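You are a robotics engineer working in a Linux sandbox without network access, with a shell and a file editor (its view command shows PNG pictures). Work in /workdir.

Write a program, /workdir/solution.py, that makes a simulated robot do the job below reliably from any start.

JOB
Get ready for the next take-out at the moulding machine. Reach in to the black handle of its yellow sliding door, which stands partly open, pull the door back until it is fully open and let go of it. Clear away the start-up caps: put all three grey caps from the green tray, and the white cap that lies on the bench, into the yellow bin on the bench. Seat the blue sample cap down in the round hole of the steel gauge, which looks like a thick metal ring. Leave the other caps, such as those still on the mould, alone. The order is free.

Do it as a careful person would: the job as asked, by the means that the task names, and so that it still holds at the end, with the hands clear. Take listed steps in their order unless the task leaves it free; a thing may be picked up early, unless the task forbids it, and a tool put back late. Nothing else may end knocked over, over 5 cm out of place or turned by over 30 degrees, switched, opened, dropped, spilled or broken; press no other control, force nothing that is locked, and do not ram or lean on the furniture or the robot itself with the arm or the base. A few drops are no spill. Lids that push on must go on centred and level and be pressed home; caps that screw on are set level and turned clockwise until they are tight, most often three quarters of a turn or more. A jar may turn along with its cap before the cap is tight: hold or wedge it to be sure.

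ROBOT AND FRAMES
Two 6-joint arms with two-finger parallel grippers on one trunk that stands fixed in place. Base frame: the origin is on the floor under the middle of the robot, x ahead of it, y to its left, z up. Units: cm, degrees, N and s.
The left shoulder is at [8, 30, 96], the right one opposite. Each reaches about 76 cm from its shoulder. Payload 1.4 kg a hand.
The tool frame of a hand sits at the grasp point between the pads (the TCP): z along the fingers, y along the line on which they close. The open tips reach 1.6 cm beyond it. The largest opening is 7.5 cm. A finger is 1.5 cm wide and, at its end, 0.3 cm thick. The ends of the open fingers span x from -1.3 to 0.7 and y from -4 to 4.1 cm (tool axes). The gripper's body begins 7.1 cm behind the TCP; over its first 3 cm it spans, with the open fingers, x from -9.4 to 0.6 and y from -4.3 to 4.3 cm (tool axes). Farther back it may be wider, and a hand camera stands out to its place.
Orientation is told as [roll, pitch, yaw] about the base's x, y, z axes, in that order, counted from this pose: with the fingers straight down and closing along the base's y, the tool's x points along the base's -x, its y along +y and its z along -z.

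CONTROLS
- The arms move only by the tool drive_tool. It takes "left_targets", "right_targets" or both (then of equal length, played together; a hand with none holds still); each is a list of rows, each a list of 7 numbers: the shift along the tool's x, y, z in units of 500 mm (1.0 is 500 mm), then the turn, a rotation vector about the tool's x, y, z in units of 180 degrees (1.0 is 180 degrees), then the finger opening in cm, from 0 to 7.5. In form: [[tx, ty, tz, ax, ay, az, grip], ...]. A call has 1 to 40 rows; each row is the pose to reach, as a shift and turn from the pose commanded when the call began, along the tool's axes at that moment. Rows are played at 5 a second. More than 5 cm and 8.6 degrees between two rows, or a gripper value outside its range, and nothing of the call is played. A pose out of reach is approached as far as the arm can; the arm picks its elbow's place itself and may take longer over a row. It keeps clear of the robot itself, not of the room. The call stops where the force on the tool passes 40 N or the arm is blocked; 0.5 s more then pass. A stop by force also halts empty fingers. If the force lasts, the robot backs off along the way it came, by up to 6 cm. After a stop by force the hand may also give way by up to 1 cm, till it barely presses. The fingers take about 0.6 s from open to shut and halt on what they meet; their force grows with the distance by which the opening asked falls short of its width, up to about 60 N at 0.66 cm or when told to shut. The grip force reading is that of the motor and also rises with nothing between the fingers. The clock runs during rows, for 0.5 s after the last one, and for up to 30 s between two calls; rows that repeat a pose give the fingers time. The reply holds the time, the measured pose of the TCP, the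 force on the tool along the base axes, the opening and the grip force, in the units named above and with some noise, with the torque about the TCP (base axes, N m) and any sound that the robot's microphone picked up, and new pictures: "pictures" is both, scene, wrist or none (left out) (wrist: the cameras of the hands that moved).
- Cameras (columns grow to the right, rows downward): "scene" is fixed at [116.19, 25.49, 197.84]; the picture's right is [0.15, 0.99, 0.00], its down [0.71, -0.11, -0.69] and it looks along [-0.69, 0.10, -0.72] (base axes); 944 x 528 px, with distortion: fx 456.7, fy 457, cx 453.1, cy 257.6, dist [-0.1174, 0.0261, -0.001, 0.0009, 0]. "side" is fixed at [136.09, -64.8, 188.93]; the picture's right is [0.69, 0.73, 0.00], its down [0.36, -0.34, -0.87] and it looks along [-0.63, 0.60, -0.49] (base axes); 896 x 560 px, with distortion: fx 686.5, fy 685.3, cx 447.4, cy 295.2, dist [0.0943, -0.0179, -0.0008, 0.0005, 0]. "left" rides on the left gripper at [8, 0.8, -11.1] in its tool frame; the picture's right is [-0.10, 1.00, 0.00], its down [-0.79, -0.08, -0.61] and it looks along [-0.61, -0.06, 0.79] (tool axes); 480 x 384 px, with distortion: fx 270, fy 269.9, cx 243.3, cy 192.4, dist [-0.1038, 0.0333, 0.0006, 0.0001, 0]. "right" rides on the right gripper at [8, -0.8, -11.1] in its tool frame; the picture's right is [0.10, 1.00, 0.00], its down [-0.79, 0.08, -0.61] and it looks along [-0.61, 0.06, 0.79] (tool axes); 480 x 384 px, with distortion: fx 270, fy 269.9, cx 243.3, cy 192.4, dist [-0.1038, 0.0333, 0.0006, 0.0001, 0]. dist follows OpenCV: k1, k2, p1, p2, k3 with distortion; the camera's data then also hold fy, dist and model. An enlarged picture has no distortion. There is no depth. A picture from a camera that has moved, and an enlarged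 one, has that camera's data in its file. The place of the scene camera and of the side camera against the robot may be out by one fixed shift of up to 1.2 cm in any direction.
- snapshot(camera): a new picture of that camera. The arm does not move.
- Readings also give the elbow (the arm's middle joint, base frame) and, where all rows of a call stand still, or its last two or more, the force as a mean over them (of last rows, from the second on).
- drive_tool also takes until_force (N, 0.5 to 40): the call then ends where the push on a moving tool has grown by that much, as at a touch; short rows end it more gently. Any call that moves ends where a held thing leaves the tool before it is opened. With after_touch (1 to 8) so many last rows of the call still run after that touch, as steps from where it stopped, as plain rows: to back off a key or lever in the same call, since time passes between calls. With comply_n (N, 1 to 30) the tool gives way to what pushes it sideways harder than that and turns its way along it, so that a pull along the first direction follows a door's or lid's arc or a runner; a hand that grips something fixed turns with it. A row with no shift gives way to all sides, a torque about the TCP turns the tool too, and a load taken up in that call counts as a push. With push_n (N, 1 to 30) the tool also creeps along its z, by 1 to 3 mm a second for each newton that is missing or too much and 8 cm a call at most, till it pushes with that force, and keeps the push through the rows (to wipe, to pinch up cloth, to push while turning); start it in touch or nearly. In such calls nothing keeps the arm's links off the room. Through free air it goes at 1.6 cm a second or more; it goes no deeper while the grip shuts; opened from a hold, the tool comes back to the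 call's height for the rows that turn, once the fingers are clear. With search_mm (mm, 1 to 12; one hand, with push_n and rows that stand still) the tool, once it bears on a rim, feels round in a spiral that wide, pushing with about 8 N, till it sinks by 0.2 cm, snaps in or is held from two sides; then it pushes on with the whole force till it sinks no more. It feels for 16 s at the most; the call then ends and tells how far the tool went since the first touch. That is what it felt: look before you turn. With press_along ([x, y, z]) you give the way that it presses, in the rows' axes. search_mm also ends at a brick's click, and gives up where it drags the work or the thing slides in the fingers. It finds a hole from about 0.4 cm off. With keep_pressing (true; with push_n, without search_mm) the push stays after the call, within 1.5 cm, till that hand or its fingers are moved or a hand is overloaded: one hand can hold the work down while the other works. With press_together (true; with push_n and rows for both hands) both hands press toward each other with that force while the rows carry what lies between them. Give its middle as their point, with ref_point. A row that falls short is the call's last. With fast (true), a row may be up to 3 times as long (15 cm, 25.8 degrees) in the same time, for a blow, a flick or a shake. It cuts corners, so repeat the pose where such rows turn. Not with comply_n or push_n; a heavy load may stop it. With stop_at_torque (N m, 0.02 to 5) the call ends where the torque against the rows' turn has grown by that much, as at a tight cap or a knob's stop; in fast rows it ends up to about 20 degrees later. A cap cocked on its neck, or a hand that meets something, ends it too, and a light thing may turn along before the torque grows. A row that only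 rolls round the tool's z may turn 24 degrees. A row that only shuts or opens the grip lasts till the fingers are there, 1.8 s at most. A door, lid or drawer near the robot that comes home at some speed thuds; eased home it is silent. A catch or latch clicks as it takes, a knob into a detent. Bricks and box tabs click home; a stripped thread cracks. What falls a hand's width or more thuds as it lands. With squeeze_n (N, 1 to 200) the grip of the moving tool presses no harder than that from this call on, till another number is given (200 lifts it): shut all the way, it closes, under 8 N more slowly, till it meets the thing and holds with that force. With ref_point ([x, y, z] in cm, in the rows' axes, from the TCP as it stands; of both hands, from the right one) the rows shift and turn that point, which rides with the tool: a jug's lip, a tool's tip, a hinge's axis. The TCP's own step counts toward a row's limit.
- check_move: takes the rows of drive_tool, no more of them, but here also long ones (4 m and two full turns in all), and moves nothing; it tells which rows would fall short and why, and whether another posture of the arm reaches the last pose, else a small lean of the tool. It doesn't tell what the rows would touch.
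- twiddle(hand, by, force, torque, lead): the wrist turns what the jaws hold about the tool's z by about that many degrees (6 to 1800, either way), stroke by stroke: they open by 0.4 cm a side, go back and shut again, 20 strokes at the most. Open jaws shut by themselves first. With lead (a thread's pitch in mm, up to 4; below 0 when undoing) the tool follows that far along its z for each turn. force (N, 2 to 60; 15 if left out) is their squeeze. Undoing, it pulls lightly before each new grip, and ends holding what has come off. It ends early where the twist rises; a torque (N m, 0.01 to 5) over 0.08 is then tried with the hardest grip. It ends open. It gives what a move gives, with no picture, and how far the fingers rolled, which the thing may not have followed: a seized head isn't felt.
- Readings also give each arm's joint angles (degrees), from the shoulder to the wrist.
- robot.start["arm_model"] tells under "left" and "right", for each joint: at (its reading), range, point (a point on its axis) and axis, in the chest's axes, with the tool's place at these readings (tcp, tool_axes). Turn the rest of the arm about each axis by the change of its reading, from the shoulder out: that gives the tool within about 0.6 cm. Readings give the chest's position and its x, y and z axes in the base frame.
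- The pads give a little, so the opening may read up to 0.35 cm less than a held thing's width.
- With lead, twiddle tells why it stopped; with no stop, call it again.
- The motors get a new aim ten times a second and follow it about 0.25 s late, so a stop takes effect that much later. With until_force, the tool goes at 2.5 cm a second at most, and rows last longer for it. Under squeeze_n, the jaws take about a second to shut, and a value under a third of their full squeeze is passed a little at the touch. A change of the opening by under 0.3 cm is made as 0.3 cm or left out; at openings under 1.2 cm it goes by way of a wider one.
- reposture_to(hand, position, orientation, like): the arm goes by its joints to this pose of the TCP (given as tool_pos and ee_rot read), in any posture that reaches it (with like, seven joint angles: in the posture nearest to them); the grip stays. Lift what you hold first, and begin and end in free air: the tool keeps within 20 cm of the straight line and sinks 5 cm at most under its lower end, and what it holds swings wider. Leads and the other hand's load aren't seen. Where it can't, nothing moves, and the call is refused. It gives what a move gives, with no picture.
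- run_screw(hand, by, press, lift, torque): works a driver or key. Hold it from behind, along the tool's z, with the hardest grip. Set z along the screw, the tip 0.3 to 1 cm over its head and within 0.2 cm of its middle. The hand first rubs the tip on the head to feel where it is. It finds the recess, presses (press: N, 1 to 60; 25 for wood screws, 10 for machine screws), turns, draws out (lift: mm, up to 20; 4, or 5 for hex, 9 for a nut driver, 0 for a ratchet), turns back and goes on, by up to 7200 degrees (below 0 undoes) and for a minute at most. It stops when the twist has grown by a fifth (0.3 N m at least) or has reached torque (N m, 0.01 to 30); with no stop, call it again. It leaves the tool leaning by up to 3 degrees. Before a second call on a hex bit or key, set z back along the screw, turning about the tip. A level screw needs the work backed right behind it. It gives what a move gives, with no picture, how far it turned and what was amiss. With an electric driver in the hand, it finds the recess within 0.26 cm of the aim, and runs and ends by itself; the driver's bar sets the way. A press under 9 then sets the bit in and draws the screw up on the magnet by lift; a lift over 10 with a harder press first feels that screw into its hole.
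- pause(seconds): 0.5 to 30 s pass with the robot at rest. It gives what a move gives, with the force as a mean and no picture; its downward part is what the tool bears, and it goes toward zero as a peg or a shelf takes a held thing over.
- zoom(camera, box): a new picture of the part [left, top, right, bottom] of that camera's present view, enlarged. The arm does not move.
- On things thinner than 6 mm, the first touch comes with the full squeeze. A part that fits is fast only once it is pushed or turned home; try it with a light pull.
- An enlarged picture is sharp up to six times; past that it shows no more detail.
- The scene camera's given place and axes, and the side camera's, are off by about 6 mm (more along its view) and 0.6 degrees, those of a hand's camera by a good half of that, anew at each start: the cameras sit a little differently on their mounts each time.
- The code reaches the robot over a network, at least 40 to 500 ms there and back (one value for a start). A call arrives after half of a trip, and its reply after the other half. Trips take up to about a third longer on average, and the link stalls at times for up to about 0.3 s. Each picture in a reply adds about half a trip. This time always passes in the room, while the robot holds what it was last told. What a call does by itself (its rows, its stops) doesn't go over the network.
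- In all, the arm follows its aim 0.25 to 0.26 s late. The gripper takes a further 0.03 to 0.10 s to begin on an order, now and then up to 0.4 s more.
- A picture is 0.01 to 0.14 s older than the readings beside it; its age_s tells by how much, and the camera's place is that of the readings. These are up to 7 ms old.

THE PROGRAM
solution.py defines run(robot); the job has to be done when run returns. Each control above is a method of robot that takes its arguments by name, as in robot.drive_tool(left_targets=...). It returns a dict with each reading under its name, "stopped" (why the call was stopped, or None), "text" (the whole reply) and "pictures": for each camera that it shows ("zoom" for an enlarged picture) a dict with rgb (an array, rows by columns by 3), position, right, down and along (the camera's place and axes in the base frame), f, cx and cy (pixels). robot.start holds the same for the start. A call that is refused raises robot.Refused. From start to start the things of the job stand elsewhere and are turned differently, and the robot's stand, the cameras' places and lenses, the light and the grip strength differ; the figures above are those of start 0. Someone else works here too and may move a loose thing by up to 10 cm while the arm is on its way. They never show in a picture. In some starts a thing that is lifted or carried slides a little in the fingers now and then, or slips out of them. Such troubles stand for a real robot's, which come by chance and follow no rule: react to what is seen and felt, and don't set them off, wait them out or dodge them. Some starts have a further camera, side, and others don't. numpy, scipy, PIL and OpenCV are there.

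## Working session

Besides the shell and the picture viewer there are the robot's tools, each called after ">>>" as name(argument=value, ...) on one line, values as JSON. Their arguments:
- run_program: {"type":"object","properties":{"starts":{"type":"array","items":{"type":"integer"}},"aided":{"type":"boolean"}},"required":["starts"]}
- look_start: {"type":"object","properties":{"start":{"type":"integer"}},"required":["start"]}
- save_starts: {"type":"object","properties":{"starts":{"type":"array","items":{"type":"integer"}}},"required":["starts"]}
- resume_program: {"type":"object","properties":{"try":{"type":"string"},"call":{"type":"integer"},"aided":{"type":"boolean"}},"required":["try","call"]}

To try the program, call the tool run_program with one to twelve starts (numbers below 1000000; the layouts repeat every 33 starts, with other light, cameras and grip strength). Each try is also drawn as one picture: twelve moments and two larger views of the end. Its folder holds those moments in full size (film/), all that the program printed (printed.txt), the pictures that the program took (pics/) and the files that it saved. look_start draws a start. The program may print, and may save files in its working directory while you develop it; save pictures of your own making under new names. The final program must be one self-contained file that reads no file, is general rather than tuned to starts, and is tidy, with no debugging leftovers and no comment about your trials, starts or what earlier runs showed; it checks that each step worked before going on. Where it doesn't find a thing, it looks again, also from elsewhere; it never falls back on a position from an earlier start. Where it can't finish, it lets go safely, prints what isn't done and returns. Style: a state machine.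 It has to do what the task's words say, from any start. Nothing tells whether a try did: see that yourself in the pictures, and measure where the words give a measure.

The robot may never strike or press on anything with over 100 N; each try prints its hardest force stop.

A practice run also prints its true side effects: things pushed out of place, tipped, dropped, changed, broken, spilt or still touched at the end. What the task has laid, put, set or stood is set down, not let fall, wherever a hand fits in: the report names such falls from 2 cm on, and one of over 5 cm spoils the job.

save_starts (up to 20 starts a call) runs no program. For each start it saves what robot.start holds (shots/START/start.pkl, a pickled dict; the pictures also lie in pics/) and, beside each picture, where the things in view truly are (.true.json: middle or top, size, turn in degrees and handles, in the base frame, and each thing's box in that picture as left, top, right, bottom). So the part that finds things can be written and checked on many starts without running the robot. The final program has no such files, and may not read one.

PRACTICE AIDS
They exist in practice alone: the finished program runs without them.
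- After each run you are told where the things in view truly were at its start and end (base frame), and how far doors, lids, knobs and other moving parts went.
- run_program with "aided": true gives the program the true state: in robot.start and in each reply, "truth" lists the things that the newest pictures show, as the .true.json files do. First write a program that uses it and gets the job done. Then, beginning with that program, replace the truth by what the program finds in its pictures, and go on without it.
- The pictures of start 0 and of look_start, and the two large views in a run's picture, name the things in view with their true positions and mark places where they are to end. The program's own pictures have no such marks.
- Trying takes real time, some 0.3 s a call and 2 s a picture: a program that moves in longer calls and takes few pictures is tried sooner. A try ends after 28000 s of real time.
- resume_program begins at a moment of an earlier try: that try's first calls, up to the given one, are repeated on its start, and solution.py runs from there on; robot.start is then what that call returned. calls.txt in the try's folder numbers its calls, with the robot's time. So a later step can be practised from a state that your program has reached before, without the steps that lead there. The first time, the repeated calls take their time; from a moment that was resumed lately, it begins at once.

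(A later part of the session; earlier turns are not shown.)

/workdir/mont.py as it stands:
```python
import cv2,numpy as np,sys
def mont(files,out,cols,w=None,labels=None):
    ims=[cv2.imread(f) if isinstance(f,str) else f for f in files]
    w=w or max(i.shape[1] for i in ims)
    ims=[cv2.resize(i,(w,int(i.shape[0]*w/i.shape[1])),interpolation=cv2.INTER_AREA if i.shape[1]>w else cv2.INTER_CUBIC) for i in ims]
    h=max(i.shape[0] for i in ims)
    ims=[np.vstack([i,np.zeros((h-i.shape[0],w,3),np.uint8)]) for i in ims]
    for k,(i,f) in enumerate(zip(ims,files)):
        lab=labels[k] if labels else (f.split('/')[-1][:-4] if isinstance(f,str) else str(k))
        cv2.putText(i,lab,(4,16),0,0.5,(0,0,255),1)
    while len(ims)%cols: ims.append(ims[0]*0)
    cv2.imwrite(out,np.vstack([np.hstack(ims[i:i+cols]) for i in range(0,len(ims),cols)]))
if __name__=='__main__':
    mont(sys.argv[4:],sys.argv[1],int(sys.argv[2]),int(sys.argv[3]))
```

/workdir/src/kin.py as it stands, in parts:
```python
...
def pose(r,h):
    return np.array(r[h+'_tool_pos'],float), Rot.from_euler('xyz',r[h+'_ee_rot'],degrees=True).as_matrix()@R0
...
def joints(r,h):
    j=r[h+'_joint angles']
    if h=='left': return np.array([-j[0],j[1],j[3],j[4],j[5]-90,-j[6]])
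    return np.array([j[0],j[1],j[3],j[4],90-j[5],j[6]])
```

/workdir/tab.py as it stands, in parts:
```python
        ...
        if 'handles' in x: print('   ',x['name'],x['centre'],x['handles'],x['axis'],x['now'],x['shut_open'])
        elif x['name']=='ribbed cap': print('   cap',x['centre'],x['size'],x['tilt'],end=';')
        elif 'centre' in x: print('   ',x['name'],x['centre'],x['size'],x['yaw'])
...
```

```bash
cd /workdir/runs/004_start0; cut -c1-150 printed.txt | head -56; cd pics; python3 ../../../mont.py ../../../v/a.png 2 944 $(ls *zoom.png | head -4); python3 ../../../mont.py ../../../v/b.png 4 480 $(ls *left.png | tail -18 | head -14) $(ls *left.png | tail -2)
```

```text
61.165830678055684 [-10.91  -2.98 112.05  23.99  16.39  56.83]
align t 3.6 cmd [ 47.22 -29.57 103.03] err [ 0.04  0.04 -0.22] [0.04 0.64 0.35] F [3.9, -0.1, 1.6] [4.1, -0.79, 2.13] gap 7.5 0.0  
64.5315211116812 [  1.82  -4.41 110.16  23.47   2.38 -24.28]
align t 8.1 cmd [ 47.32 -29.8  103.1 ] err [ 0.04 -0.03 -0.29] [ 0.31  0.63 -0.19] F [3.9, -0.8, 2.1] [3.55, -0.9, 1.57] gap 7.5 0.1  
align t 10.8 cmd [ 47.32 -29.8  103.1 ] err [ 0.03 -0.12 -0.29] [ 0.14  0.62 -0.23] F [1.3, -0.4, 0.3] [1.15, -0.24, -0.16] gap 0.0 45.9  
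view t 12.5 cmd [40. 30. 92.] err [-0.12  0.06 -0.59] [ 0.2  1.  -0.2] F [1.8, 0.7, -1.8] [1.37, 0.29, -1.96] gap 7.5 0.0  
view t 14.2 cmd [44. 26. 86.] err [-0.24  0.25  0.22] [ 0.2  0.2 -0.2] F [-4.8, 0.7, -0.4] [-6.6, 1.08, -0.59] gap 7.5 0.1  
view t 16.4 cmd [44. 26. 86.] err [-0.1  -0.13 -0.29] [-0.26  0.66 -0.28] F [2.5, 0.1, -0.4] [3.76, -0.41, -0.25] gap 7.5 0.0  
view t 19.7 cmd [44. 26. 86.] err [-0.06  0.2  -0.3 ] [0.38 0.47 0.42] F [1.6, -0.2, 0.0] [1.92, 0.37, -0.57] gap 7.5 0.0  
view t 21.9 cmd [48. 30. 92.] err [-0.25 -0.17 -0.72] [-0.37  1.   -0.63] F [0.4, -0.5, -1.4] [1.86, -0.11, -1.17] gap 7.5 0.2  
view t 23.8 cmd [52. 38. 85.] err [-0.05 -0.25  0.4 ] [ 0.09 -0.49 -0.3 ] F [-5.7, -0.7, 0.6] [-6.42, -1.05, -0.79] gap 7.5 0.2  
view t 25.6 cmd [55. 36. 86.] err [-0.15  0.2  -0.55] [0.17 0.7  0.6 ] F [3.6, 1.3, -0.3] [5.05, 1.53, -0.9] gap 7.5 0.0  
view t 27.4 cmd [60. 30. 90.] err [-0.42 -0.06 -0.86] [-0.07  1.2  -0.56] F [-1.8, -0.4, -2.8] [-2.01, 0.27, -1.9] gap 7.5 0.1  
view t 29.3 cmd [58. 20. 92.] err [-0.12 -0.08  0.36] [-0.34 -0.45 -0.35] F [-7.1, 1.7, -0.8] [-8.72, 1.78, -1.94] gap 7.5 0.0  
view t 31.3 cmd [52. 10. 95.] err [ 0.02  0.11 -0.59] [0.42 0.47 0.38] F [-1.9, 0.8, -1.9] [-3.09, 1.03, -2.5] gap 7.5 0.0  
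view t 33.1 cmd [56.  2. 94.] err [-0.03  0.24  0.41] [-0.1  -0.17 -0.  ] F [-1.4, 2.5, 0.6] [-2.27, 1.25, 0.17] gap 7.5 0.0  
view t 35.9 cmd [45. 20. 94.] err [ 0.09 -0.16 -0.3 ] [-0.02  0.32  0.08] F [0.9, -0.5, 0.0] [5.57, -1.5, 0.64] gap 7.5 0.1  
view t 38.0 cmd [34. 14. 88.] err [-0.09  0.01 -0.23] [0.3  0.52 0.1 ] F [2.9, -1.2, 0.6] [3.29, -1.25, 0.03] gap 7.5 0.1  
view t 40.3 cmd [44. 26. 86.] err [-0.04  0.03  0.21] [ 0.1 -0.5 -0.3] F [-5.9, 0.2, -0.8] [-7.0, 0.78, -0.82] gap 7.5 0.0  
small t 41.1 cmd [44.1 26.  86. ] err [-0.05  0.03  0.22] [ 0.1 -0.4 -0.3] F [-5.4, 0.1, -0.3] None gap 7.5 0.0  
small t 42.0 cmd [44.2 26.  86. ] err [-0.01  0.01  0.21] [ 0.1 -0.4 -0.3] F [-8.7, 1.5, 0.3] None gap 7.5 0.1  
small t 42.7 cmd [44.3 26.  86. ] err [-0.02  0.    0.21] [ 0.1 -0.4 -0.3] F [-6.8, 0.9, 0.1] None gap 7.5 0.1  
small t 43.5 cmd [44.4 26.  86. ] err [-0.04  0.04  0.23] [ 0.1 -0.4 -0.3] F [-4.9, -1.0, -1.2] None gap 7.5 0.0  
small t 44.3 cmd [44.5 26.  86. ] err [-0.05  0.01  0.24] [ 0.1 -0.4 -0.3] F [-6.3, 0.4, 0.1] None gap 7.5 0.2  
small t 45.1 cmd [44.6 26.  86. ] err [-0.07  0.03  0.29] [ 0.1 -0.4 -0.3] F [-6.3, 0.0, -0.6] None gap 7.5 0.1  
small t 45.9 cmd [44.5 26.  86. ] err [0.04 0.   0.29] [ 0.1 -0.5 -0.3] F [-4.6, 0.3, -0.1] None gap 7.5 0.2  
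small t 46.7 cmd [44.4 26.  86. ] err [ 0.15 -0.01  0.3 ] [ 0.1 -0.5 -0.3] F [1.3, -0.4, 0.1] None gap 7.5 0.0  
small t 47.5 cmd [44.3 26.  86. ] err [ 0.24 -0.01  0.29] [ 0.1 -0.5 -0.3] F [0.4, 0.1, 1.2] None gap 7.5 0.0  
small t 48.3 cmd [44.2 26.  86. ] err [0.12 0.04 0.12] [ 0.1 -0.1 -0.3] F [4.6, -0.9, 1.0] None gap 7.5 0.0  
small t 49.1 cmd [44.1 26.  86. ] err [ 0.02  0.03 -0.03] [ 0.1  0.2 -0.3] F [4.1, -0.4, 0.9] None gap 7.5 0.0  
small t 49.9 cmd [44. 26. 86.] err [ 0.11  0.03 -0.04] [ 0.1  0.3 -0.3] F [3.2, -1.1, -0.2] None gap 7.5 0.0  
small t 50.7 cmd [43.9 26.  86. ] err [ 0.06 -0.04 -0.18] [ 0.1  0.4 -0.4] F [7.5, -0.3, -0.9] None gap 7.5 0.0  
small t 51.5 cmd [43.8 26.  86. ] err [-0.04  0.05 -0.34] [ 0.2  0.7 -0.3] F [5.0, -0.1, -0.3] None gap 7.5 0.1  
small t 52.3 cmd [43.9 26.  86. ] err [-0.14  0.05 -0.35] [ 0.2  0.8 -0.3] F [0.5, 0.6, -0.7] None gap 7.5 0.0  
small t 53.1 cmd [44. 26. 86.] err [-0.25  0.04 -0.35] [ 0.2  0.8 -0.3] F [-3.0, 0.9, -1.3] None gap 7.5 0.2  
small t 53.9 cmd [44.  26.1 86. ] err [-0.22  0.   -0.34] [ 0.2  0.7 -0.3] F [2.1, 0.4, -0.8] None gap 7.5 0.0  
small t 54.7 cmd [44.  26.2 86. ] err [-0.21 -0.04 -0.34] [ 0.2  0.7 -0.2] F [2.4, -0.7, -1.2] None gap 7.5 0.0  
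small t 55.5 cmd [44.  26.3 86. ] err [-0.21 -0.12 -0.34] [ 0.2  0.7 -0.2] F [1.9, -0.7, -0.9] None gap 7.5 0.0  
small t 56.3 cmd [44.  26.4 86. ] err [-0.22 -0.18 -0.32] [ 0.2  0.7 -0.1] F [0.8, -1.0, -0.9] None gap 7.5 0.0  
small t 57.2 cmd [44.  26.5 86. ] err [-0.19 -0.17 -0.31] [ 0.2  0.7 -0. ] F [0.5, -0.1, -0.4] None gap 7.5 0.0  
small t 58.0 cmd [44.  26.6 86. ] err [-0.19 -0.13 -0.33] [0.2 0.7 0.1] F [1.3, -0.1, -1.2] None gap 7.5 0.1  
small t 58.8 cmd [44.  26.5 86. ] err [-0.2  -0.07 -0.32] [ 0.2  0.7 -0. ] F [1.5, -0.3, 0.0] None gap 7.5 0.1  
small t 59.6 cmd [44.  26.4 86. ] err [-0.21 -0.   -0.33] [ 0.2  0.7 -0. ] F [1.1, -1.3, -0.1] None gap 7.5 0.1  
small t 60.4 cmd [44.  26.3 86. ] err [-0.16  0.03 -0.32] [ 0.2  0.7 -0.1] F [2.4, -0.1, -0.8] None gap 7.5 0.1  
small t 61.2 cmd [44.  26.2 86. ] err [-0.17  0.09 -0.32] [ 0.2  0.7 -0.1] F [1.7, 0.3, -0.4] None gap 7.5 0.0  
small t 62.0 cmd [44.  26.1 86. ] err [-0.21  0.14 -0.34] [ 0.2  0.7 -0.1] F [2.2, 0.2, -0.3] None gap 7.5 0.1  
small t 62.9 cmd [44. 26. 86.] err [-0.21  0.2  -0.34] [ 0.2  0.7 -0.1] F [1.9, 0.6, -0.5] None gap 7.5 0.0  
small t 63.6 cmd [44.  25.9 86. ] err [-0.23  0.13 -0.31] [ 0.2  0.7 -0.1] F [1.3, 0.8, -0.3] None gap 7.5 0.1  
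small t 64.5 cmd [44.  25.8 86. ] err [-0.23  0.19 -0.31] [ 0.2  0.7 -0.1] F [1.7, -0.1, 0.2] None gap 7.5 0.2  
small t 65.2 cmd [44.  25.9 86. ] err [-0.23  0.1  -0.31] [ 0.2  0.7 -0.1] F [0.5, 0.8, -1.3] None gap 7.5 0.0  
small t 66.0 cmd [44. 26. 86.] err [-0.22  0.04 -0.3 ] [ 0.2  0.7 -0.1] F [0.9, 0.6, -1.2] None gap 7.5 0.1  
small t 66.8 cmd [44.  26.  86.1] err [-0.23  0.05 -0.4 ] [ 0.2  0.7 -0. ] F [1.1, -0.5, -0.8] None gap 7.5 0.0  
small t 67.7 cmd [44.  26.  86.2] err [-0.18  0.05 -0.41] [ 0.2  0.7 -0. ] F [-1.7, 0.3, -2.0] None gap 7.5 0.2  
small t 68.4 cmd [44.  26.  86.3] err [-0.19  0.06 -0.5 ] [ 0.2  0.7 -0. ] F [-0.6, -0.5, -1.7] None gap 7.5 0.0  
small t 69.2 cmd [44.  26.  86.4] err [-0.25  0.07 -0.6 ] [ 0.2  0.8 -0. ] F [-1.9, -0.8, -0.6] None gap 7.5 0.0  
small t 70.2 cmd [44.  26.  86.5] err [-0.25  0.07 -0.69] [ 0.2  0.8 -0. ] F [0.3, 1.0, -1.8] None gap 7.5 0.1  
```

View /workdir/v/a.png

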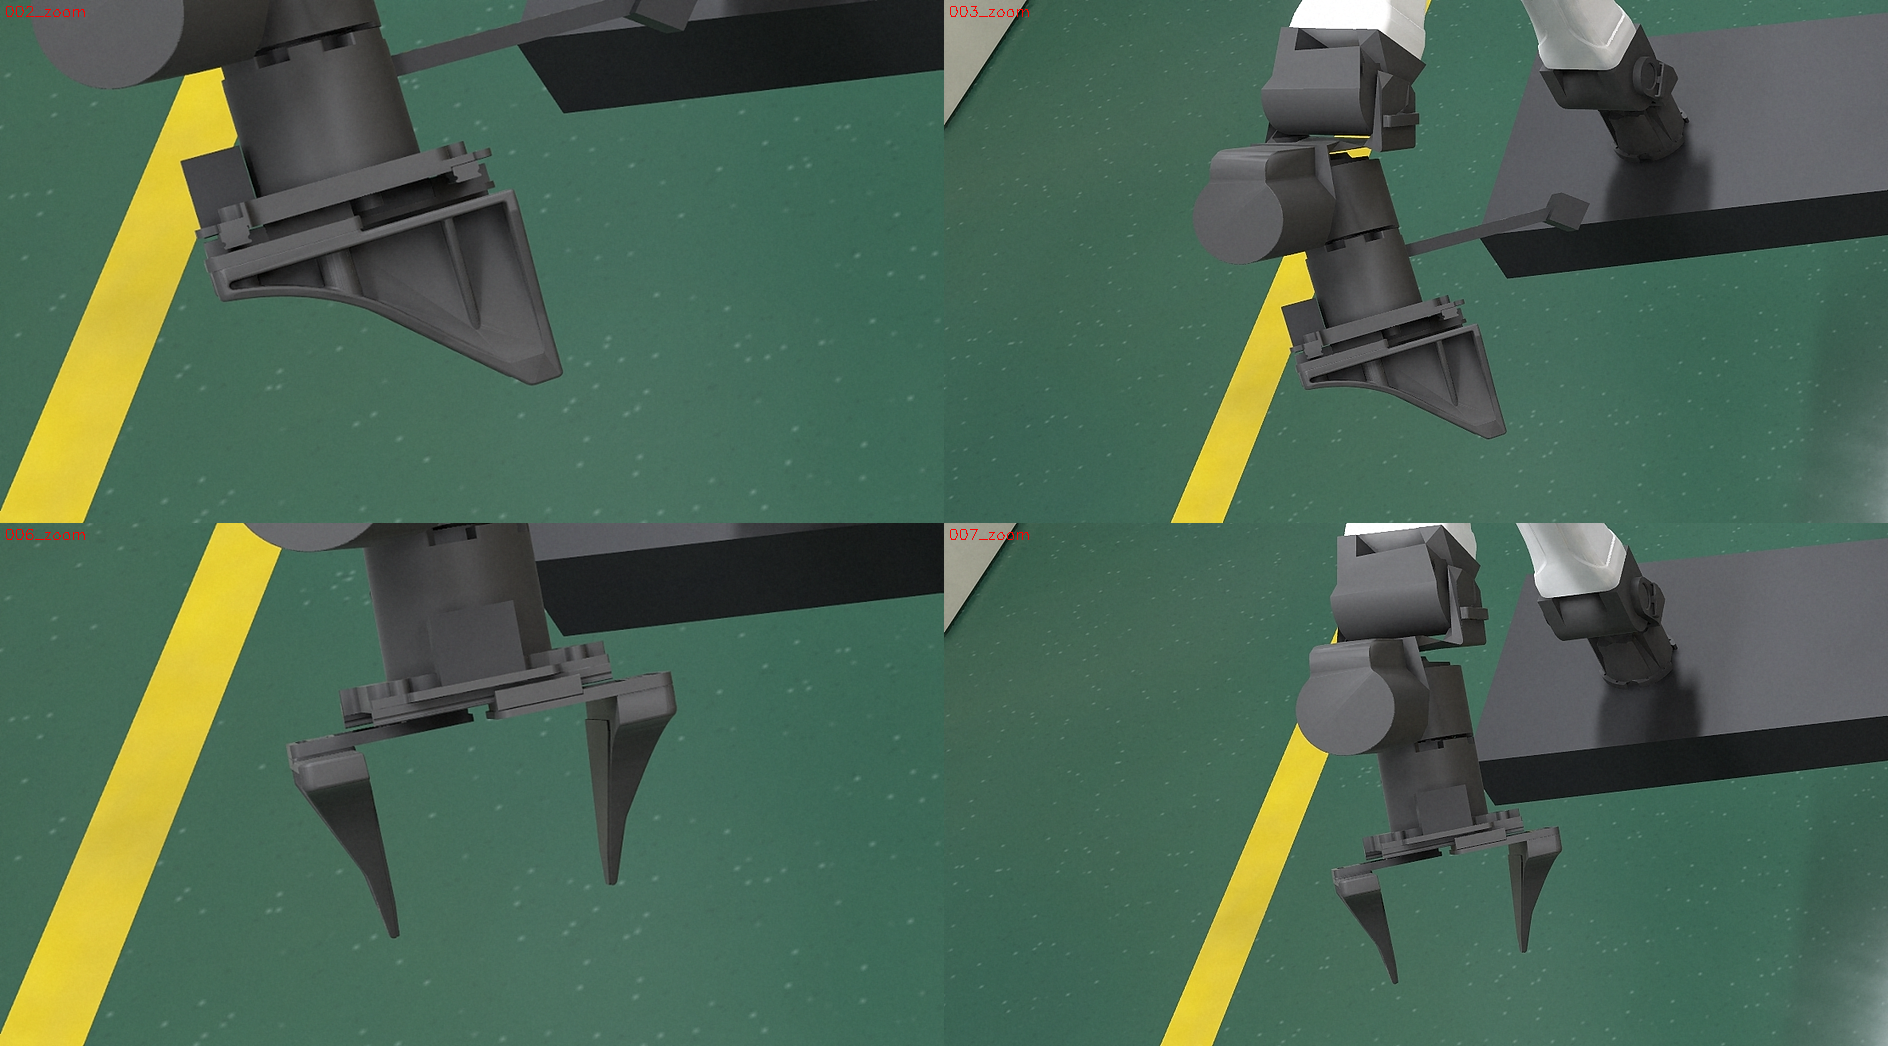

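View /workdir/v/b.png

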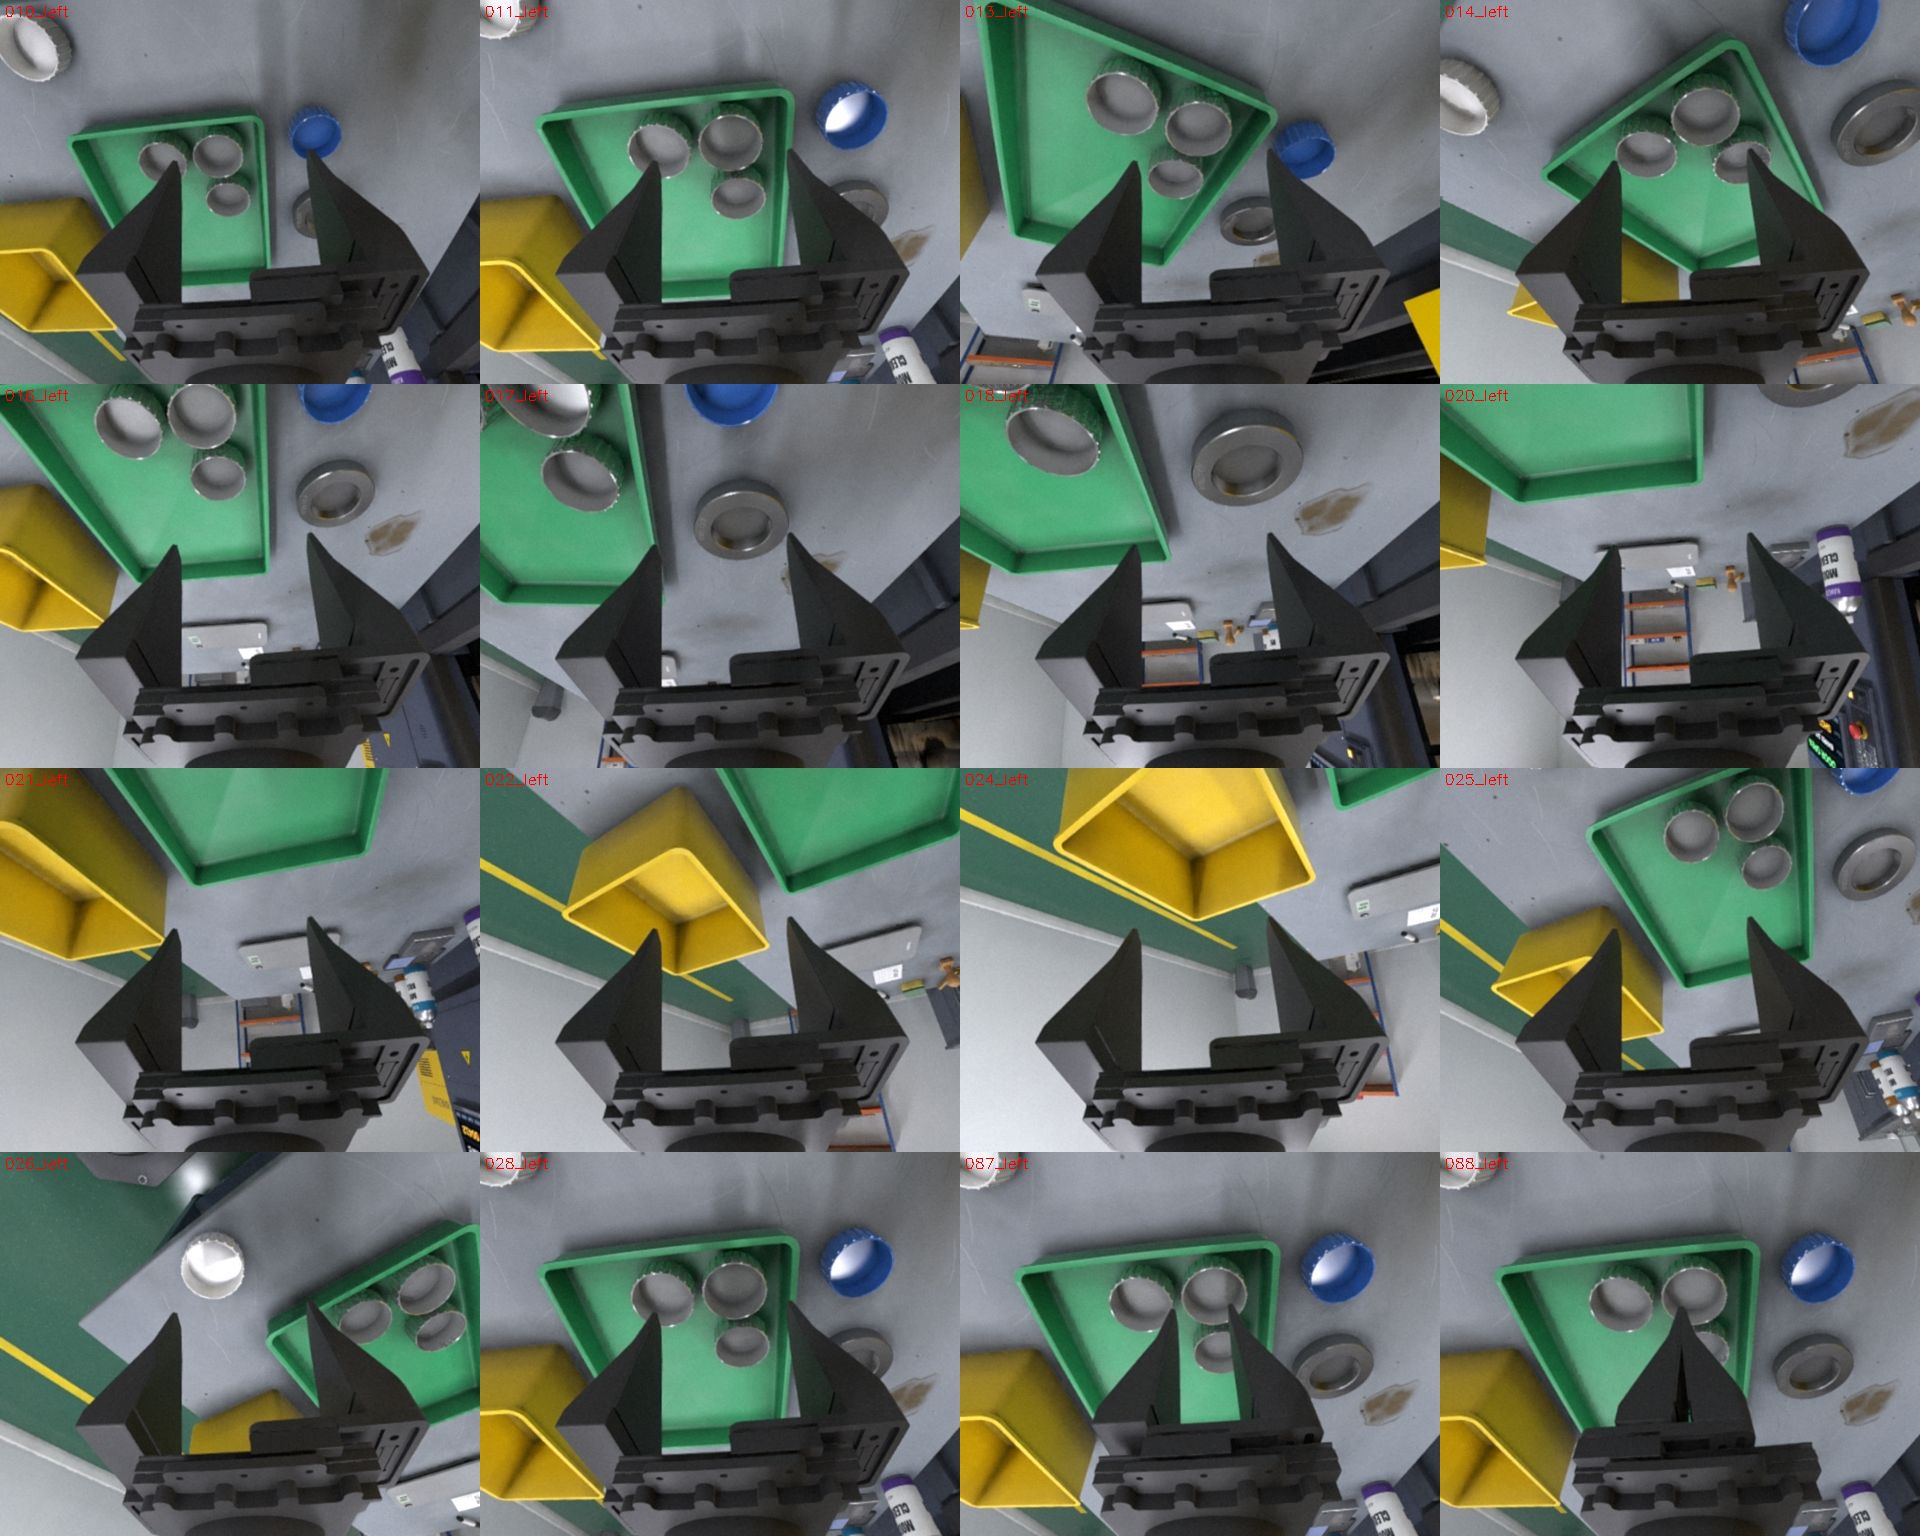

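```bash
cd /workdir; cat > t.py <<'E'
import sys,pickle;sys.path.insert(0,'src')
from kin import *
np.set_printoptions(precision=2,suppress=True,linewidth=170)
L=pickle.load(open('runs/004_start0/log.pkl','rb'))
def ray(c,u): return np.array(c['along'])+(u[0]-c['cx'])/c['f']*np.array(c['right'])+(u[1]-c['cy'])/c['fy' if 'fy' in c else 'f']*np.array(c['down'])
def hit(c,r,u,ax,val):
    p,R=pose(r,'right');o=R.T@(c['position']-p);d=R.T@ray(c,u);return o+d*(val-o[ax])/d[ax]
for i,(t,_,r) in enumerate(L[:9]): print(i,t)
r=L[1][2];c=L[2][2]['pictures']['zoom'];p,R=pose(r,'right');print(R.T@(c['position']-p))
s=np.sign((R.T@(c['position']-p))[1])
for n,u,y in [('tipA',(563,373),4),('tipB',(533,384),4),('baseA',(514,190),6),('baseB',(222,299),6),('baseC',(206,265),6),('knee',(360,305),5),('plate',(465,143),4),('plate2',(196,232),4),('block',(181,161),0),('cylL',(222,80),0),('cylR',(398,75),0),('cylR',(418,150),0),('stalk',(400,66),0),('stalk',(628,12),0)]: print(n,hit(c,r,u,1,s*y))
c=L[3][2]['pictures']['zoom']
for n,u,y in [('tipA',(1506,432),4),('cam',(1589,203),0),('cam',(1566,193),0),('cam',(1580,230),0),('cam',(1547,215),0),('j5',(1194,218),0),('j5',(1240,263),0),('j5',(1215,150),0),('cylR',(1380,160),0),('j4',(1262,100),0)]: print(n,hit(c,r,(u[0]-944,u[1]),1,s*y))
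r=L[4][2];c=L[5][2]['pictures']['zoom'];p,R=pose(r,'right');print(R.T@(c['position']-p))
for n,u,x in [('tipL',(399,936),0),('tipLo',(391,937),0),('tipR',(607,884),0),('tipRo',(616,883),0),('baseL',(288,745),0),('baseL2',(295,783),0),('midL',(368,875),0),('midL',(340,835),0),('baseR',(674,673),0),('baseR2',(676,712),0),('midR',(628,820),0),('plate',(340,692),-4),('plate',(604,643),-4)]: print(n,hit(c,r,(u[0],u[1]-523),0,x))
E
python3 t.py
```

```text
0 start
1 align
2 al
3 al
4 align
5 al
6 al
7 align
8 al
[ -0.28 129.58  -4.24]
tipA [1.72 4.   1.99]
tipB [0.62 4.   2.07]
baseA [ 1.64  6.   -5.63]
baseB [-8.37  6.   -4.43]
baseC [-8.58  6.   -5.82]
knee [-4.26  5.   -2.83]
plate [ 0.45  4.   -7.97]
plate2 [-8.76  4.   -7.17]
block [ -8.92   0.   -10.13]
cylL [ -6.97   0.   -12.89]
cylR [ -1.19   0.   -11.47]
cylR [-1.17  0.   -8.28]
stalk [ -1.04   0.   -11.81]
stalk [  7.43   0.   -11.84]
tipA [1.68 4.   1.98]
cam [ 10.44   0.   -12.24]
cam [  9.15   0.   -13.34]
cam [  9.43   0.   -10.47]
cam [  7.61   0.   -12.08]
j5 [-12.25   0.   -17.17]
j5 [-10.49   0.   -13.61]
j5 [-10.26   0.   -21.33]
cylR [ -1.43   0.   -18.45]
j4 [ -7.09   0.   -24.06]
[-129.65    0.89   -4.4 ]
tipL [ 0.   -3.58  2.17]
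tipLo [ 0.   -3.86  2.15]
tipR [0.   3.91 1.85]
tipRo [0.   4.24 1.89]
baseL [ 0.   -6.34 -6.22]
baseL2 [ 0.   -6.29 -4.67]
midL [ 0.   -4.32 -0.49]
midL [ 0.   -5.06 -2.29]
baseR [ 0.    7.54 -6.37]
baseR2 [ 0.    7.4  -4.72]
midR [ 0.    5.02 -0.6 ]
plate [-4.   -4.2  -7.86]
plate [-4.    5.   -8.02]
```

```bash
cd /workdir; cat > src/vis.py <<'E'
import numpy as np, cv2
from scipy.spatial.transform import Rotation as Rot
BENCH=74.0
def turn(v): return Rot.from_rotvec(v).as_matrix()
def yaw_matrix(a):
    c,s=np.cos(a),np.sin(a); return np.array([[c,-s,0],[s,c,0],[0,0,1.]])
class View:
    def __init__(s,pic):
        s.rgb=np.asarray(pic['rgb']);s.p=np.array(pic['position'],float)
        s.R=Rot.from_matrix(np.c_[pic['right'],pic['down'],pic['along']]).as_matrix()
        s.f=np.array([pic['f'],pic.get('fy',pic['f'])],float);s.c=np.array([pic['cx'],pic['cy']],float)
        s.k=np.array(pic.get('dist',np.zeros(5)),float)
        s.img=cv2.GaussianBlur(s.rgb.astype(np.float32),(0,0),0.8)
        s.free=np.ones(s.rgb.shape[:2],np.float32)
    def project(s,P):
        Q=(P-s.p)@s.R; z=np.maximum(Q[...,2],0.5);x,y=Q[...,0]/z,Q[...,1]/z
        r2=np.minimum(x*x+y*y,2.5);g=1+r2*(s.k[0]+r2*s.k[1])
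        return np.stack([x*g+2*s.k[2]*x*y+s.k[3]*(r2+2*x*x),y*g+s.k[2]*(r2+2*y*y)+2*s.k[3]*x*y],-1)*s.f+s.c
    def sample(s,img,uv):
        u=uv.astype(np.float32); sh=u.shape[:-1]
        if u.ndim==2:u=u[None]
        o=cv2.remap(img,u[...,0],u[...,1],cv2.INTER_LINEAR,borderValue=0)
        return o.reshape(sh+img.shape[2:])
def outline(a,b,r,n):
    """points and outward normals round a rounded rectangle"""
    seg=[2*(b-r),np.pi*r/2,2*(a-r),np.pi*r/2]*2;ends=np.cumsum(seg);P=[];N=[]
    for t in (np.arange(n)+.5)*ends[-1]/n:
        i=int(np.searchsorted(ends,t));u=t-ends[i]+seg[i];k=i//2
        ang=k*np.pi/2+(u/r if i%2 else 0);nn=np.array([np.cos(ang),np.sin(ang),0])
        c=np.array([(a-r)*[1,-1,-1,1][k],(b-r)*[1,1,-1,-1][k],0])
        P.append(c+r*nn+(0 if i%2 else (u-seg[i])*np.array([-nn[1],nn[0],0])));N.append(nn)
    return np.array(P),np.array(N)
E
cat > t.py <<'E'
import sys,pickle,json;sys.path.insert(0,'src')
from kin import *
from vis import *
L=pickle.load(open('runs/003_start0/log.pkl','rb'))
# look at details: rectified zooms
v=View(L[2][1]['pictures']['zoom'])
def rect(v,c,z,half,res):
    g=np.arange(-half,half,res);X,Y=np.meshgrid(g,g);return v.sample(v.rgb,v.project(np.stack([X+c[0],Y+c[1],X*0+z],-1)))
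a=rect(v,(59.9,40.6),76,6,0.02);b=rect(v,(54.2,27.5),77,6,0.02)
v=View(L[3][1]['pictures']['zoom'])
c=rect(v,(59,40.6),76,6,0.02)
cv2.imwrite('v/a.png',np.hstack([a,b,c])[...,::-1])
E
python3 t.py
```

```text
(no output)
```

View /workdir/v/a.png

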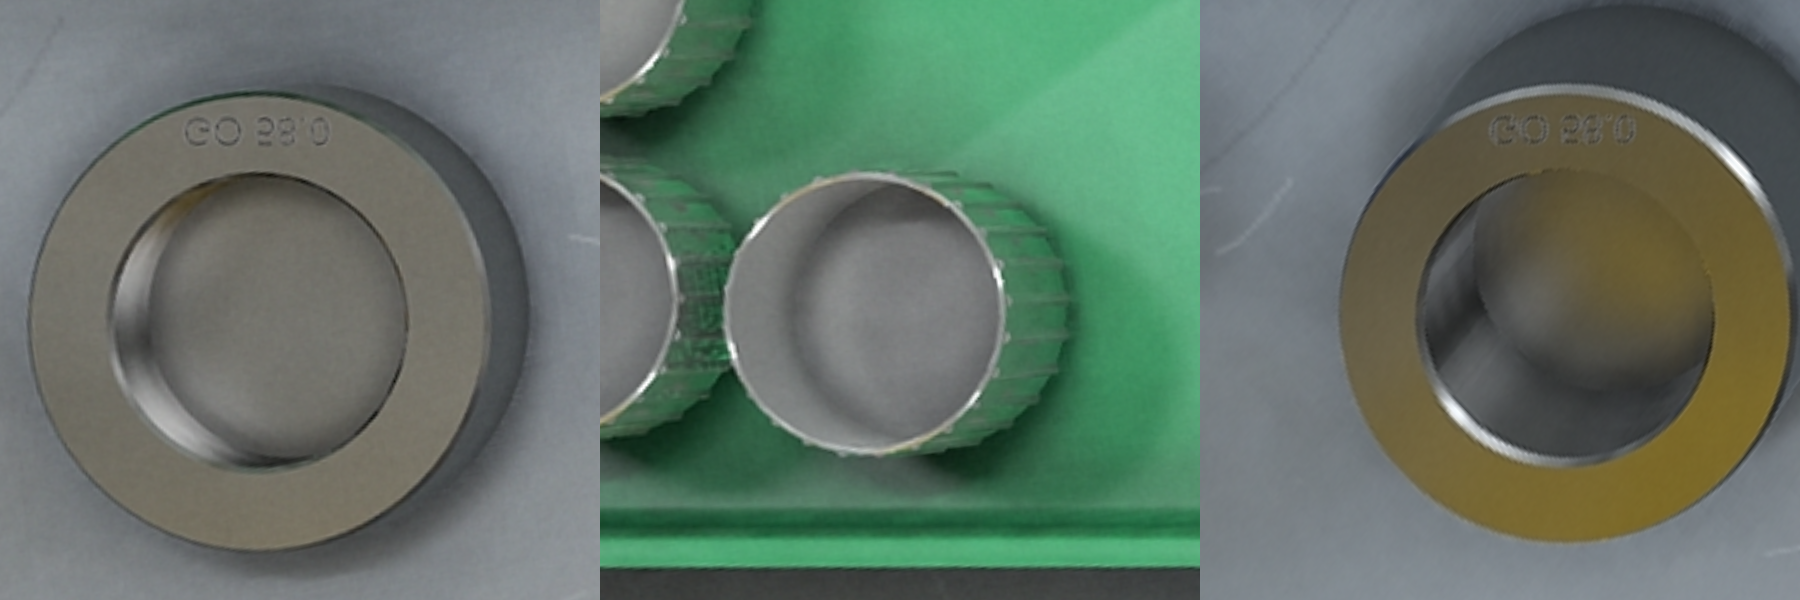

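```bash
cd /workdir; cat >> src/vis.py <<'E'
class Cup:
    """An open vessel with upright walls: half sizes, corner radius, wall, height, floor."""
    def __init__(s,a,b,r,wall,height,floor,n,bands):
        s.a,s.b,s.r,s.wall,s.height,s.floor=a,b,r,wall,height,floor
        P,N=outline(a,b,r,n);up=np.array([0,0,1.]);rows=[]
        for inset,z,width,kind in bands:
            rows.append(np.c_[P-inset*N+z*up,N,np.full(n,width),np.full(n,kind)])
        E=np.vstack(rows);s.P,s.N,s.W,s.K=E[:,:3],E[:,3:6],E[:,6],E[:,7].astype(int)
    def plan_distance(s,Q):
        d=np.abs(Q[...,:2])-[s.a-s.r,s.b-s.r]
        return np.linalg.norm(np.maximum(d,0),axis=-1)+np.minimum(d.max(-1),0)-s.r
TOP,FOOT,FLOOR=0,1,2
CAP=Cup(2.8,2.8,2.8,0.12,2.6,0.15,48,[(0.06,2.6,0.12,TOP),(-0.02,0.05,0,FOOT)])
GAUGE=Cup(4.6,4.6,4.6,1.7,2.0,0.4,56,[(0.06,1.97,0,TOP),(1.62,1.97,0,TOP),(0,0.05,0,FOOT)])
TRAY=Cup(14.5,10.5,1.4,0.55,3.5,0.4,120,[(0.27,3.5,0.55,TOP)])
BIN=Cup(10,8,1.6,0.5,10,0.4,96,[(0.25,10,0.5,TOP),(0,0.1,0,FOOT)])
class Thing:
    def __init__(s,shape,p,yaw=0.): s.shape,s.p,s.yaw=shape,np.array(p,float),yaw
    def world(s,P): return P@yaw_matrix(s.yaw).T+s.p
    def local(s,P): return (P-s.p)@yaw_matrix(s.yaw)
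def edges(view,t,others):
    S=t.shape;P=t.world(S.P);N=S.N@yaw_matrix(t.yaw).T;to=view.p-P
    facing=(to*N).sum(1)/np.linalg.norm(to[:,:2],axis=1)
    ok=(S.K==TOP)|((S.K==FOOT)&(facing>0.25))
    ok&=(P-view.p)@view.R[:,2]>2
    for o in others:
        if o is t: continue
        top=o.p[2]+o.shape.height
        if top<=P[:,2].min()+0.05 or top>view.p[2]: continue
        k=np.clip((top-P[:,2])/to[:,2],0,1)[:,None]*np.linspace(0,1,8)
        d=o.shape.plan_distance(o.local(P[:,None]+k[...,None]*to[:,None]))
        ok&=~((d.min(1)<0.15)&(d.max(1)>-o.shape.wall-0.15)&(k[:,-1]>0.002))
    uv=view.project(P);ok&=view.sample(view.free,uv)>0.99
    return ok,P,N
def match(view,P,N,W,reach):
    """search along the picture normal; returns picture points, normals, strength"""
    uv=view.project(P);T=view.project(P+0.05*np.c_[-N[:,1],N[:,0],N[:,2]*0])-uv
    n=np.c_[T[:,1],-T[:,0]];n/=np.linalg.norm(n,axis=1)[:,None]+1e-9
    w=np.abs(((view.project(P+N*W[:,None]/2)-uv)*n).sum(1))
    w=np.where(W>0,np.maximum(w,0.9),0)
    s=np.arange(-reach,reach+.01,0.5 if reach<8 else 1.);t=np.c_[-n[:,1],n[:,0]]
    def at(o):
        q=uv[:,None]+o[...,None]*n[:,None]
        return sum(view.sample(view.img,q+k*t[:,None]) for k in(-1.5,0,1.5))/3
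    def grad(o): return np.linalg.norm(at(o+0.7)-at(o-0.7),axis=-1)
    a,b=grad(s-w[:,None]),grad(s+w[:,None])
    r=((np.sqrt(a+2)+np.sqrt(b+2))/2)**2-2
    r*=view.sample(view.free,uv[:,None]+s[:,None]*n[:,None])>0.99
    i=np.argmax(r*np.exp(-(s/reach)**2),1);j=np.clip(i,1,len(s)-2);k=np.arange(len(P))
    lo,mid,hi=r[k,j-1],r[k,j],r[k,j+1];bend=np.minimum(lo+hi-2*mid,-1e-3)
    off=s[j]+np.clip((lo-hi)/(2*bend),-1,1)*(s[1]-s[0])
    return uv+off[:,None]*n,n,mid/(mid+8)*(i==j)
def fit(view,things,cam_sigma,thing_sigma,reaches=(8,6,4,3,2,2),pivot=None):
    """thing_sigma: per thing (xy, yaw, z); cam_sigma: 3 shifts and 3 turns in base axes"""
    p0,R0=view.p.copy(),view.R.copy();base=[(t.p.copy(),t.yaw) for t in things]
    pivot=p0 if pivot is None else pivot
    sig=np.r_[cam_sigma,np.concatenate([[a,a,z,b] for a,b,z in thing_sigma])].astype(float);free=np.flatnonzero(sig>0);x=np.zeros(len(sig))
    def put(x):
        D=turn(x[3:6]);view.p,view.R=pivot+D@(p0-pivot)+x[:3],D@R0
        for t,(p,a),d in zip(things,base,x[6:].reshape(-1,4)): t.p,t.yaw=p+d[:3],a+d[3]
    for reach in reaches:
        E=[edges(view,t,things) for t in things]
        def points(): return np.vstack([t.world(t.shape.P[e[0]]) for t,e in zip(things,E)])
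        if sum(e[0].sum() for e in E)<8: return None
        q,n,w=match(view,points(),np.vstack([e[2][e[0]] for e in E]),np.concatenate([t.shape.W[e[0]] for t,e in zip(things,E)]),reach)
        w=w*np.concatenate([np.where(t.shape.K[e[0]]==TOP,1,0.3) for t,e in zip(things,E)])
        def res(x): put(x);return ((view.project(points())-q)*n).sum(1)
        r=res(x);J=np.stack([(res(x+np.eye(len(x))[i]*1e-4)-r)/1e-4 for i in free],1) if len(free) else np.zeros((len(r),0));d=np.zeros(len(free))
        for c in(1,.6,.35,.25):
            u=w/(1+((r+J@d)/max(c*reach,0.6))**2)**2/1.0
            H=J.T@(u[:,None]*J)+np.diag(sig[free]**-2.);d=-np.linalg.solve(H,J.T@(u*r)+x[free]/sig[free]**2)
        x[free]+=d;r=res(x)
    own=np.concatenate([np.full(e[0].sum(),i) for i,e in enumerate(E)]);top=np.concatenate([t.shape.K[e[0]]==TOP for t,e in zip(things,E)])
    good=w/(1+(r/1.0)**2)
    return x,[(int((m:=(own==i)&top).sum()),float(good[m].mean()) if m.any() else 0.) for i in range(len(things))],np.sqrt(np.diag(np.linalg.inv(H)))
def hand_parts(gap):
    g=gap/2;parts=[]
    for s in(1,-1):
        tip=[(.7,g,1.9),(-.4,g,1.9),(.7,g+.3,1.9),(-.4,g+.3,1.9),(.7,g+1.5,-2.6),(.7,g,-6),(-5.2,g,-3.2),(-5.2,g+1.7,-3.2)]
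        root=[(.7,g+1.5,-2.6),(-5.2,g,-3.2),(-9.3,g,-4.8),(-9.3,g+3.1,-4.8),(.7,g+3.1,-5),(.7,g+3.1,-6.2),(.7,g,-6.2),(-9.5,g,-6.2),(-9.5,g+3.1,-6.2)]
        parts+=[np.array(tip)*[1,s,1],np.array(root)*[1,s,1]]
    box=lambda x,y,z:np.array([(a,b,c) for a in x for b in y for c in z],float)
    return parts+[box((.7,-9.5),(-g-3,g+3),(-5.5,-6.5)),box((0,-9.5),(-4.7,4.7),(-6,-8.3)),box((-1.5,-7),(-3.5,3.5),(-8,-12))]
def mask_hand(view,p,R,gap,margin=0.45):
    m=np.zeros(view.free.shape,np.uint8)
    for part in hand_parts(gap):
        uv=view.project(part@R.T+p);cv2.fillConvexPoly(m,cv2.convexHull(np.clip(uv,-5000,5000).astype(np.int32)),1)
    view.free=(cv2.distanceTransform(1-m,cv2.DIST_L2,3)>margin*view.f[0]/13).astype(np.float32)
def draw(view,things,scale=2):
    im=cv2.resize((view.rgb*(0.6+0.4*view.free[...,None])).astype(np.uint8)[...,::-1],None,fx=scale,fy=scale,interpolation=cv2.INTER_CUBIC)
    for t in things:
        ok,P,N=edges(view,t,things)
        for u in (view.project(P[ok])+.5)*scale-.5: cv2.circle(im,tuple((u*8).astype(int)),8,(0,0,255),-1,cv2.LINE_AA,3)
    return im
def from_truth(T):
    S={'ribbed cap':CAP,'cup gauge':GAUGE,'green cap tray':TRAY,'yellow regrind bin':BIN}
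    return [Thing(S[t['name']],t['centre'][:2]+[t['foot_top_z'][0]],np.radians(t['yaw']) if S[t['name']] in(TRAY,BIN) else 0) for t in T if t['name'] in S]
def true_pose(view,things,pivot,rng=np.random.default_rng(0),tries=12,rot=0.04):
    p0,R0=view.p.copy(),view.R.copy();best=None
    for k in range(tries):
        D=turn(rng.normal(0,rot,3)*(k>0));view.p,view.R=pivot+D@(p0-pivot),D@R0
        o=fit(view,things,[1,1,1,.08,.08,.08],[(0,0,0)]*len(things),(20,16,12,8,6,4,3,2,2),pivot)
        if o is None: continue
        sc=sum(n*g for n,g in o[1])/(sum(n for n,g in o[1])+20)
        if best is None or sc>best[0]:best=(sc,view.p.copy(),view.R.copy())
        if sc>0.5:break
    if best is None: view.p,view.R=p0,R0;return 0,np.zeros(3),np.zeros(3)
    view.p,view.R=best[1:];D=view.R@R0.T
    return best[0],view.p+D@(pivot-p0)-pivot,Rot.from_matrix(D).as_rotvec(degrees=True)
E
cat > t.py <<'E'
import sys,pickle,json,time;sys.path.insert(0,'src')
from kin import *
from vis import *
from mont import mont
np.set_printoptions(precision=2,suppress=True,linewidth=170)
L=pickle.load(open('runs/004_start0/log.pkl','rb'))
th=from_truth(L[0][2]['truth']);ims=[]
for tag,c,r in L:
    if tag in('start','view','grip'):
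        v=View(r['pictures']['left']);p,R=pose(r,'left');mask_hand(v,p,R,r['left_finger_gap'])
        t=time.time();sc,dp,dr=true_pose(v,th,p)
        print(tag,p,joints(r,'left').round(0),'%.2f'%sc,dp,dr,'tool',R.T@dr)
        ims.append(draw(v,th))
mont([ims[i] for i in(0,2,5,6,10,13)],'v/a.png',3,640)
E
python3 t.py
```

```text
start [39.67 30.15 88.53] [-0. 27. 93. 60.  0.  0.] 0.51 [0.15 0.16 0.99] [ 0.7  -0.98 -0.3 ] tool [-0.7  -0.98  0.29]
view [39.88 30.06 91.41] [-0. 27. 87. 68.  0.  0.] 0.53 [0.21 0.08 0.87] [ 0.86 -1.06 -0.17] tool [-0.87 -1.06  0.15]
view [43.76 26.25 86.22] [-5. 38. 82. 61.  0. -5.] 0.54 [0.02 0.04 1.05] [ 0.74 -0.98  0.6 ] tool [-0.75 -0.97 -0.61]
view [43.9  25.87 85.71] [ -5.  29.  95.  48.   5. -34.] 0.50 [ 0.02 -0.53  0.61] [ 2.01 -1.    0.39] tool [-1.3  -1.87 -0.19]
view [43.94 26.2  85.7 ] [-7. 29. 95. 47. -4. 23.] 0.51 [-0.25 -0.07  0.9 ] [ 1.54 -1.71  1.13] tool [-2.34 -0.73 -0.76]
view [47.75 29.83 91.28] [-0. 25. 89. 47. -0.  0.] 0.53 [-0.52 -0.2   0.8 ] [ 0.96 -1.7   0.68] tool [-1.15 -1.7  -0.31]
view [51.95 37.75 85.4 ] [10. 42. 74. 48.  0. -0.] 0.56 [-0.5  -0.2   0.88] [ 1.22 -1.54  0.56] tool [-1.06 -1.72 -0.29]
view [54.85 36.2  85.45] [ 8. 36. 87. 27. -3.  6.] 0.50 [-0.69  0.2   0.82] [ 0.68 -1.32  0.62] tool [-0.88 -1.32 -0.22]
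view [59.58 29.94 89.14] [ 0. 36. 83. 22. -0.  0.] 0.56 [-0.78 -0.12  0.88] [ 0.39 -0.57  0.71] tool [-0.76 -0.57 -0.3 ]
view [57.88 19.92 92.36] [-11.  41.  64.  44.   0.  -1.] 0.63 [-0.96 -0.33  0.86] [ 0.82 -1.46  0.77] tool [-1.31 -1.29 -0.11]
view [52.02 10.11 94.41] [-23.  40.  59.  56.  -0.   1.] 0.52 [-0.23 -0.51  1.03] [ 1.73 -0.35  2.11] tool [-2.43  0.41 -1.21]
view [55.97  2.24 94.41] [-29.  49.  48.  48.  -1.   1.] 0.66 [-0.01 -0.33 -0.1 ] [ 1.18 -2.14  1.13] tool [-2.36 -1.26  0.28]
view [45.09 19.84 93.7 ] [-15.  31.  74.  65.  -0.   0.] 0.55 [ 0.03 -0.33  0.68] [ 0.98 -1.85  1.15] tool [-1.6  -1.54 -0.89]
view [33.91 14.01 87.77] [-30.  25.  98.  58.   0.   0.] 0.54 [ 0.22 -0.43  0.74] [ 1.55 -1.04  0.38] tool [-1.86 -0.13 -0.4 ]
view [43.96 26.03 86.21] [-5. 37. 82. 60.  0. -5.] 0.54 [-0.05 -0.11  1.04] [ 0.75 -1.11  0.46] tool [-0.76 -1.11 -0.46]
grip [44.   26.04 85.84] [-5. 38. 81. 61.  0. -5.] 0.53 [ 0.03 -0.02  0.97] [ 0.63 -0.89  0.42] tool [-0.63 -0.89 -0.43]
grip [43.97 26.05 85.8 ] [-5. 38. 81. 61.  0. -5.] 0.52 [ 0.01 -0.06  0.98] [ 0.76 -0.89  0.58] tool [-0.76 -0.89 -0.58]
grip [43.91 26.08 85.75] [-5. 38. 81. 61.  0. -5.] 0.51 [-0.07 -0.11  1.03] [ 0.81 -1.06  0.44] tool [-0.81 -1.06 -0.45]
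grip [43.91 26.08 85.75] [-5. 38. 81. 61.  0. -5.] 0.50 [-0.09 -0.14  0.99] [ 0.93 -1.27  0.56] tool [-0.93 -1.27 -0.57]
```

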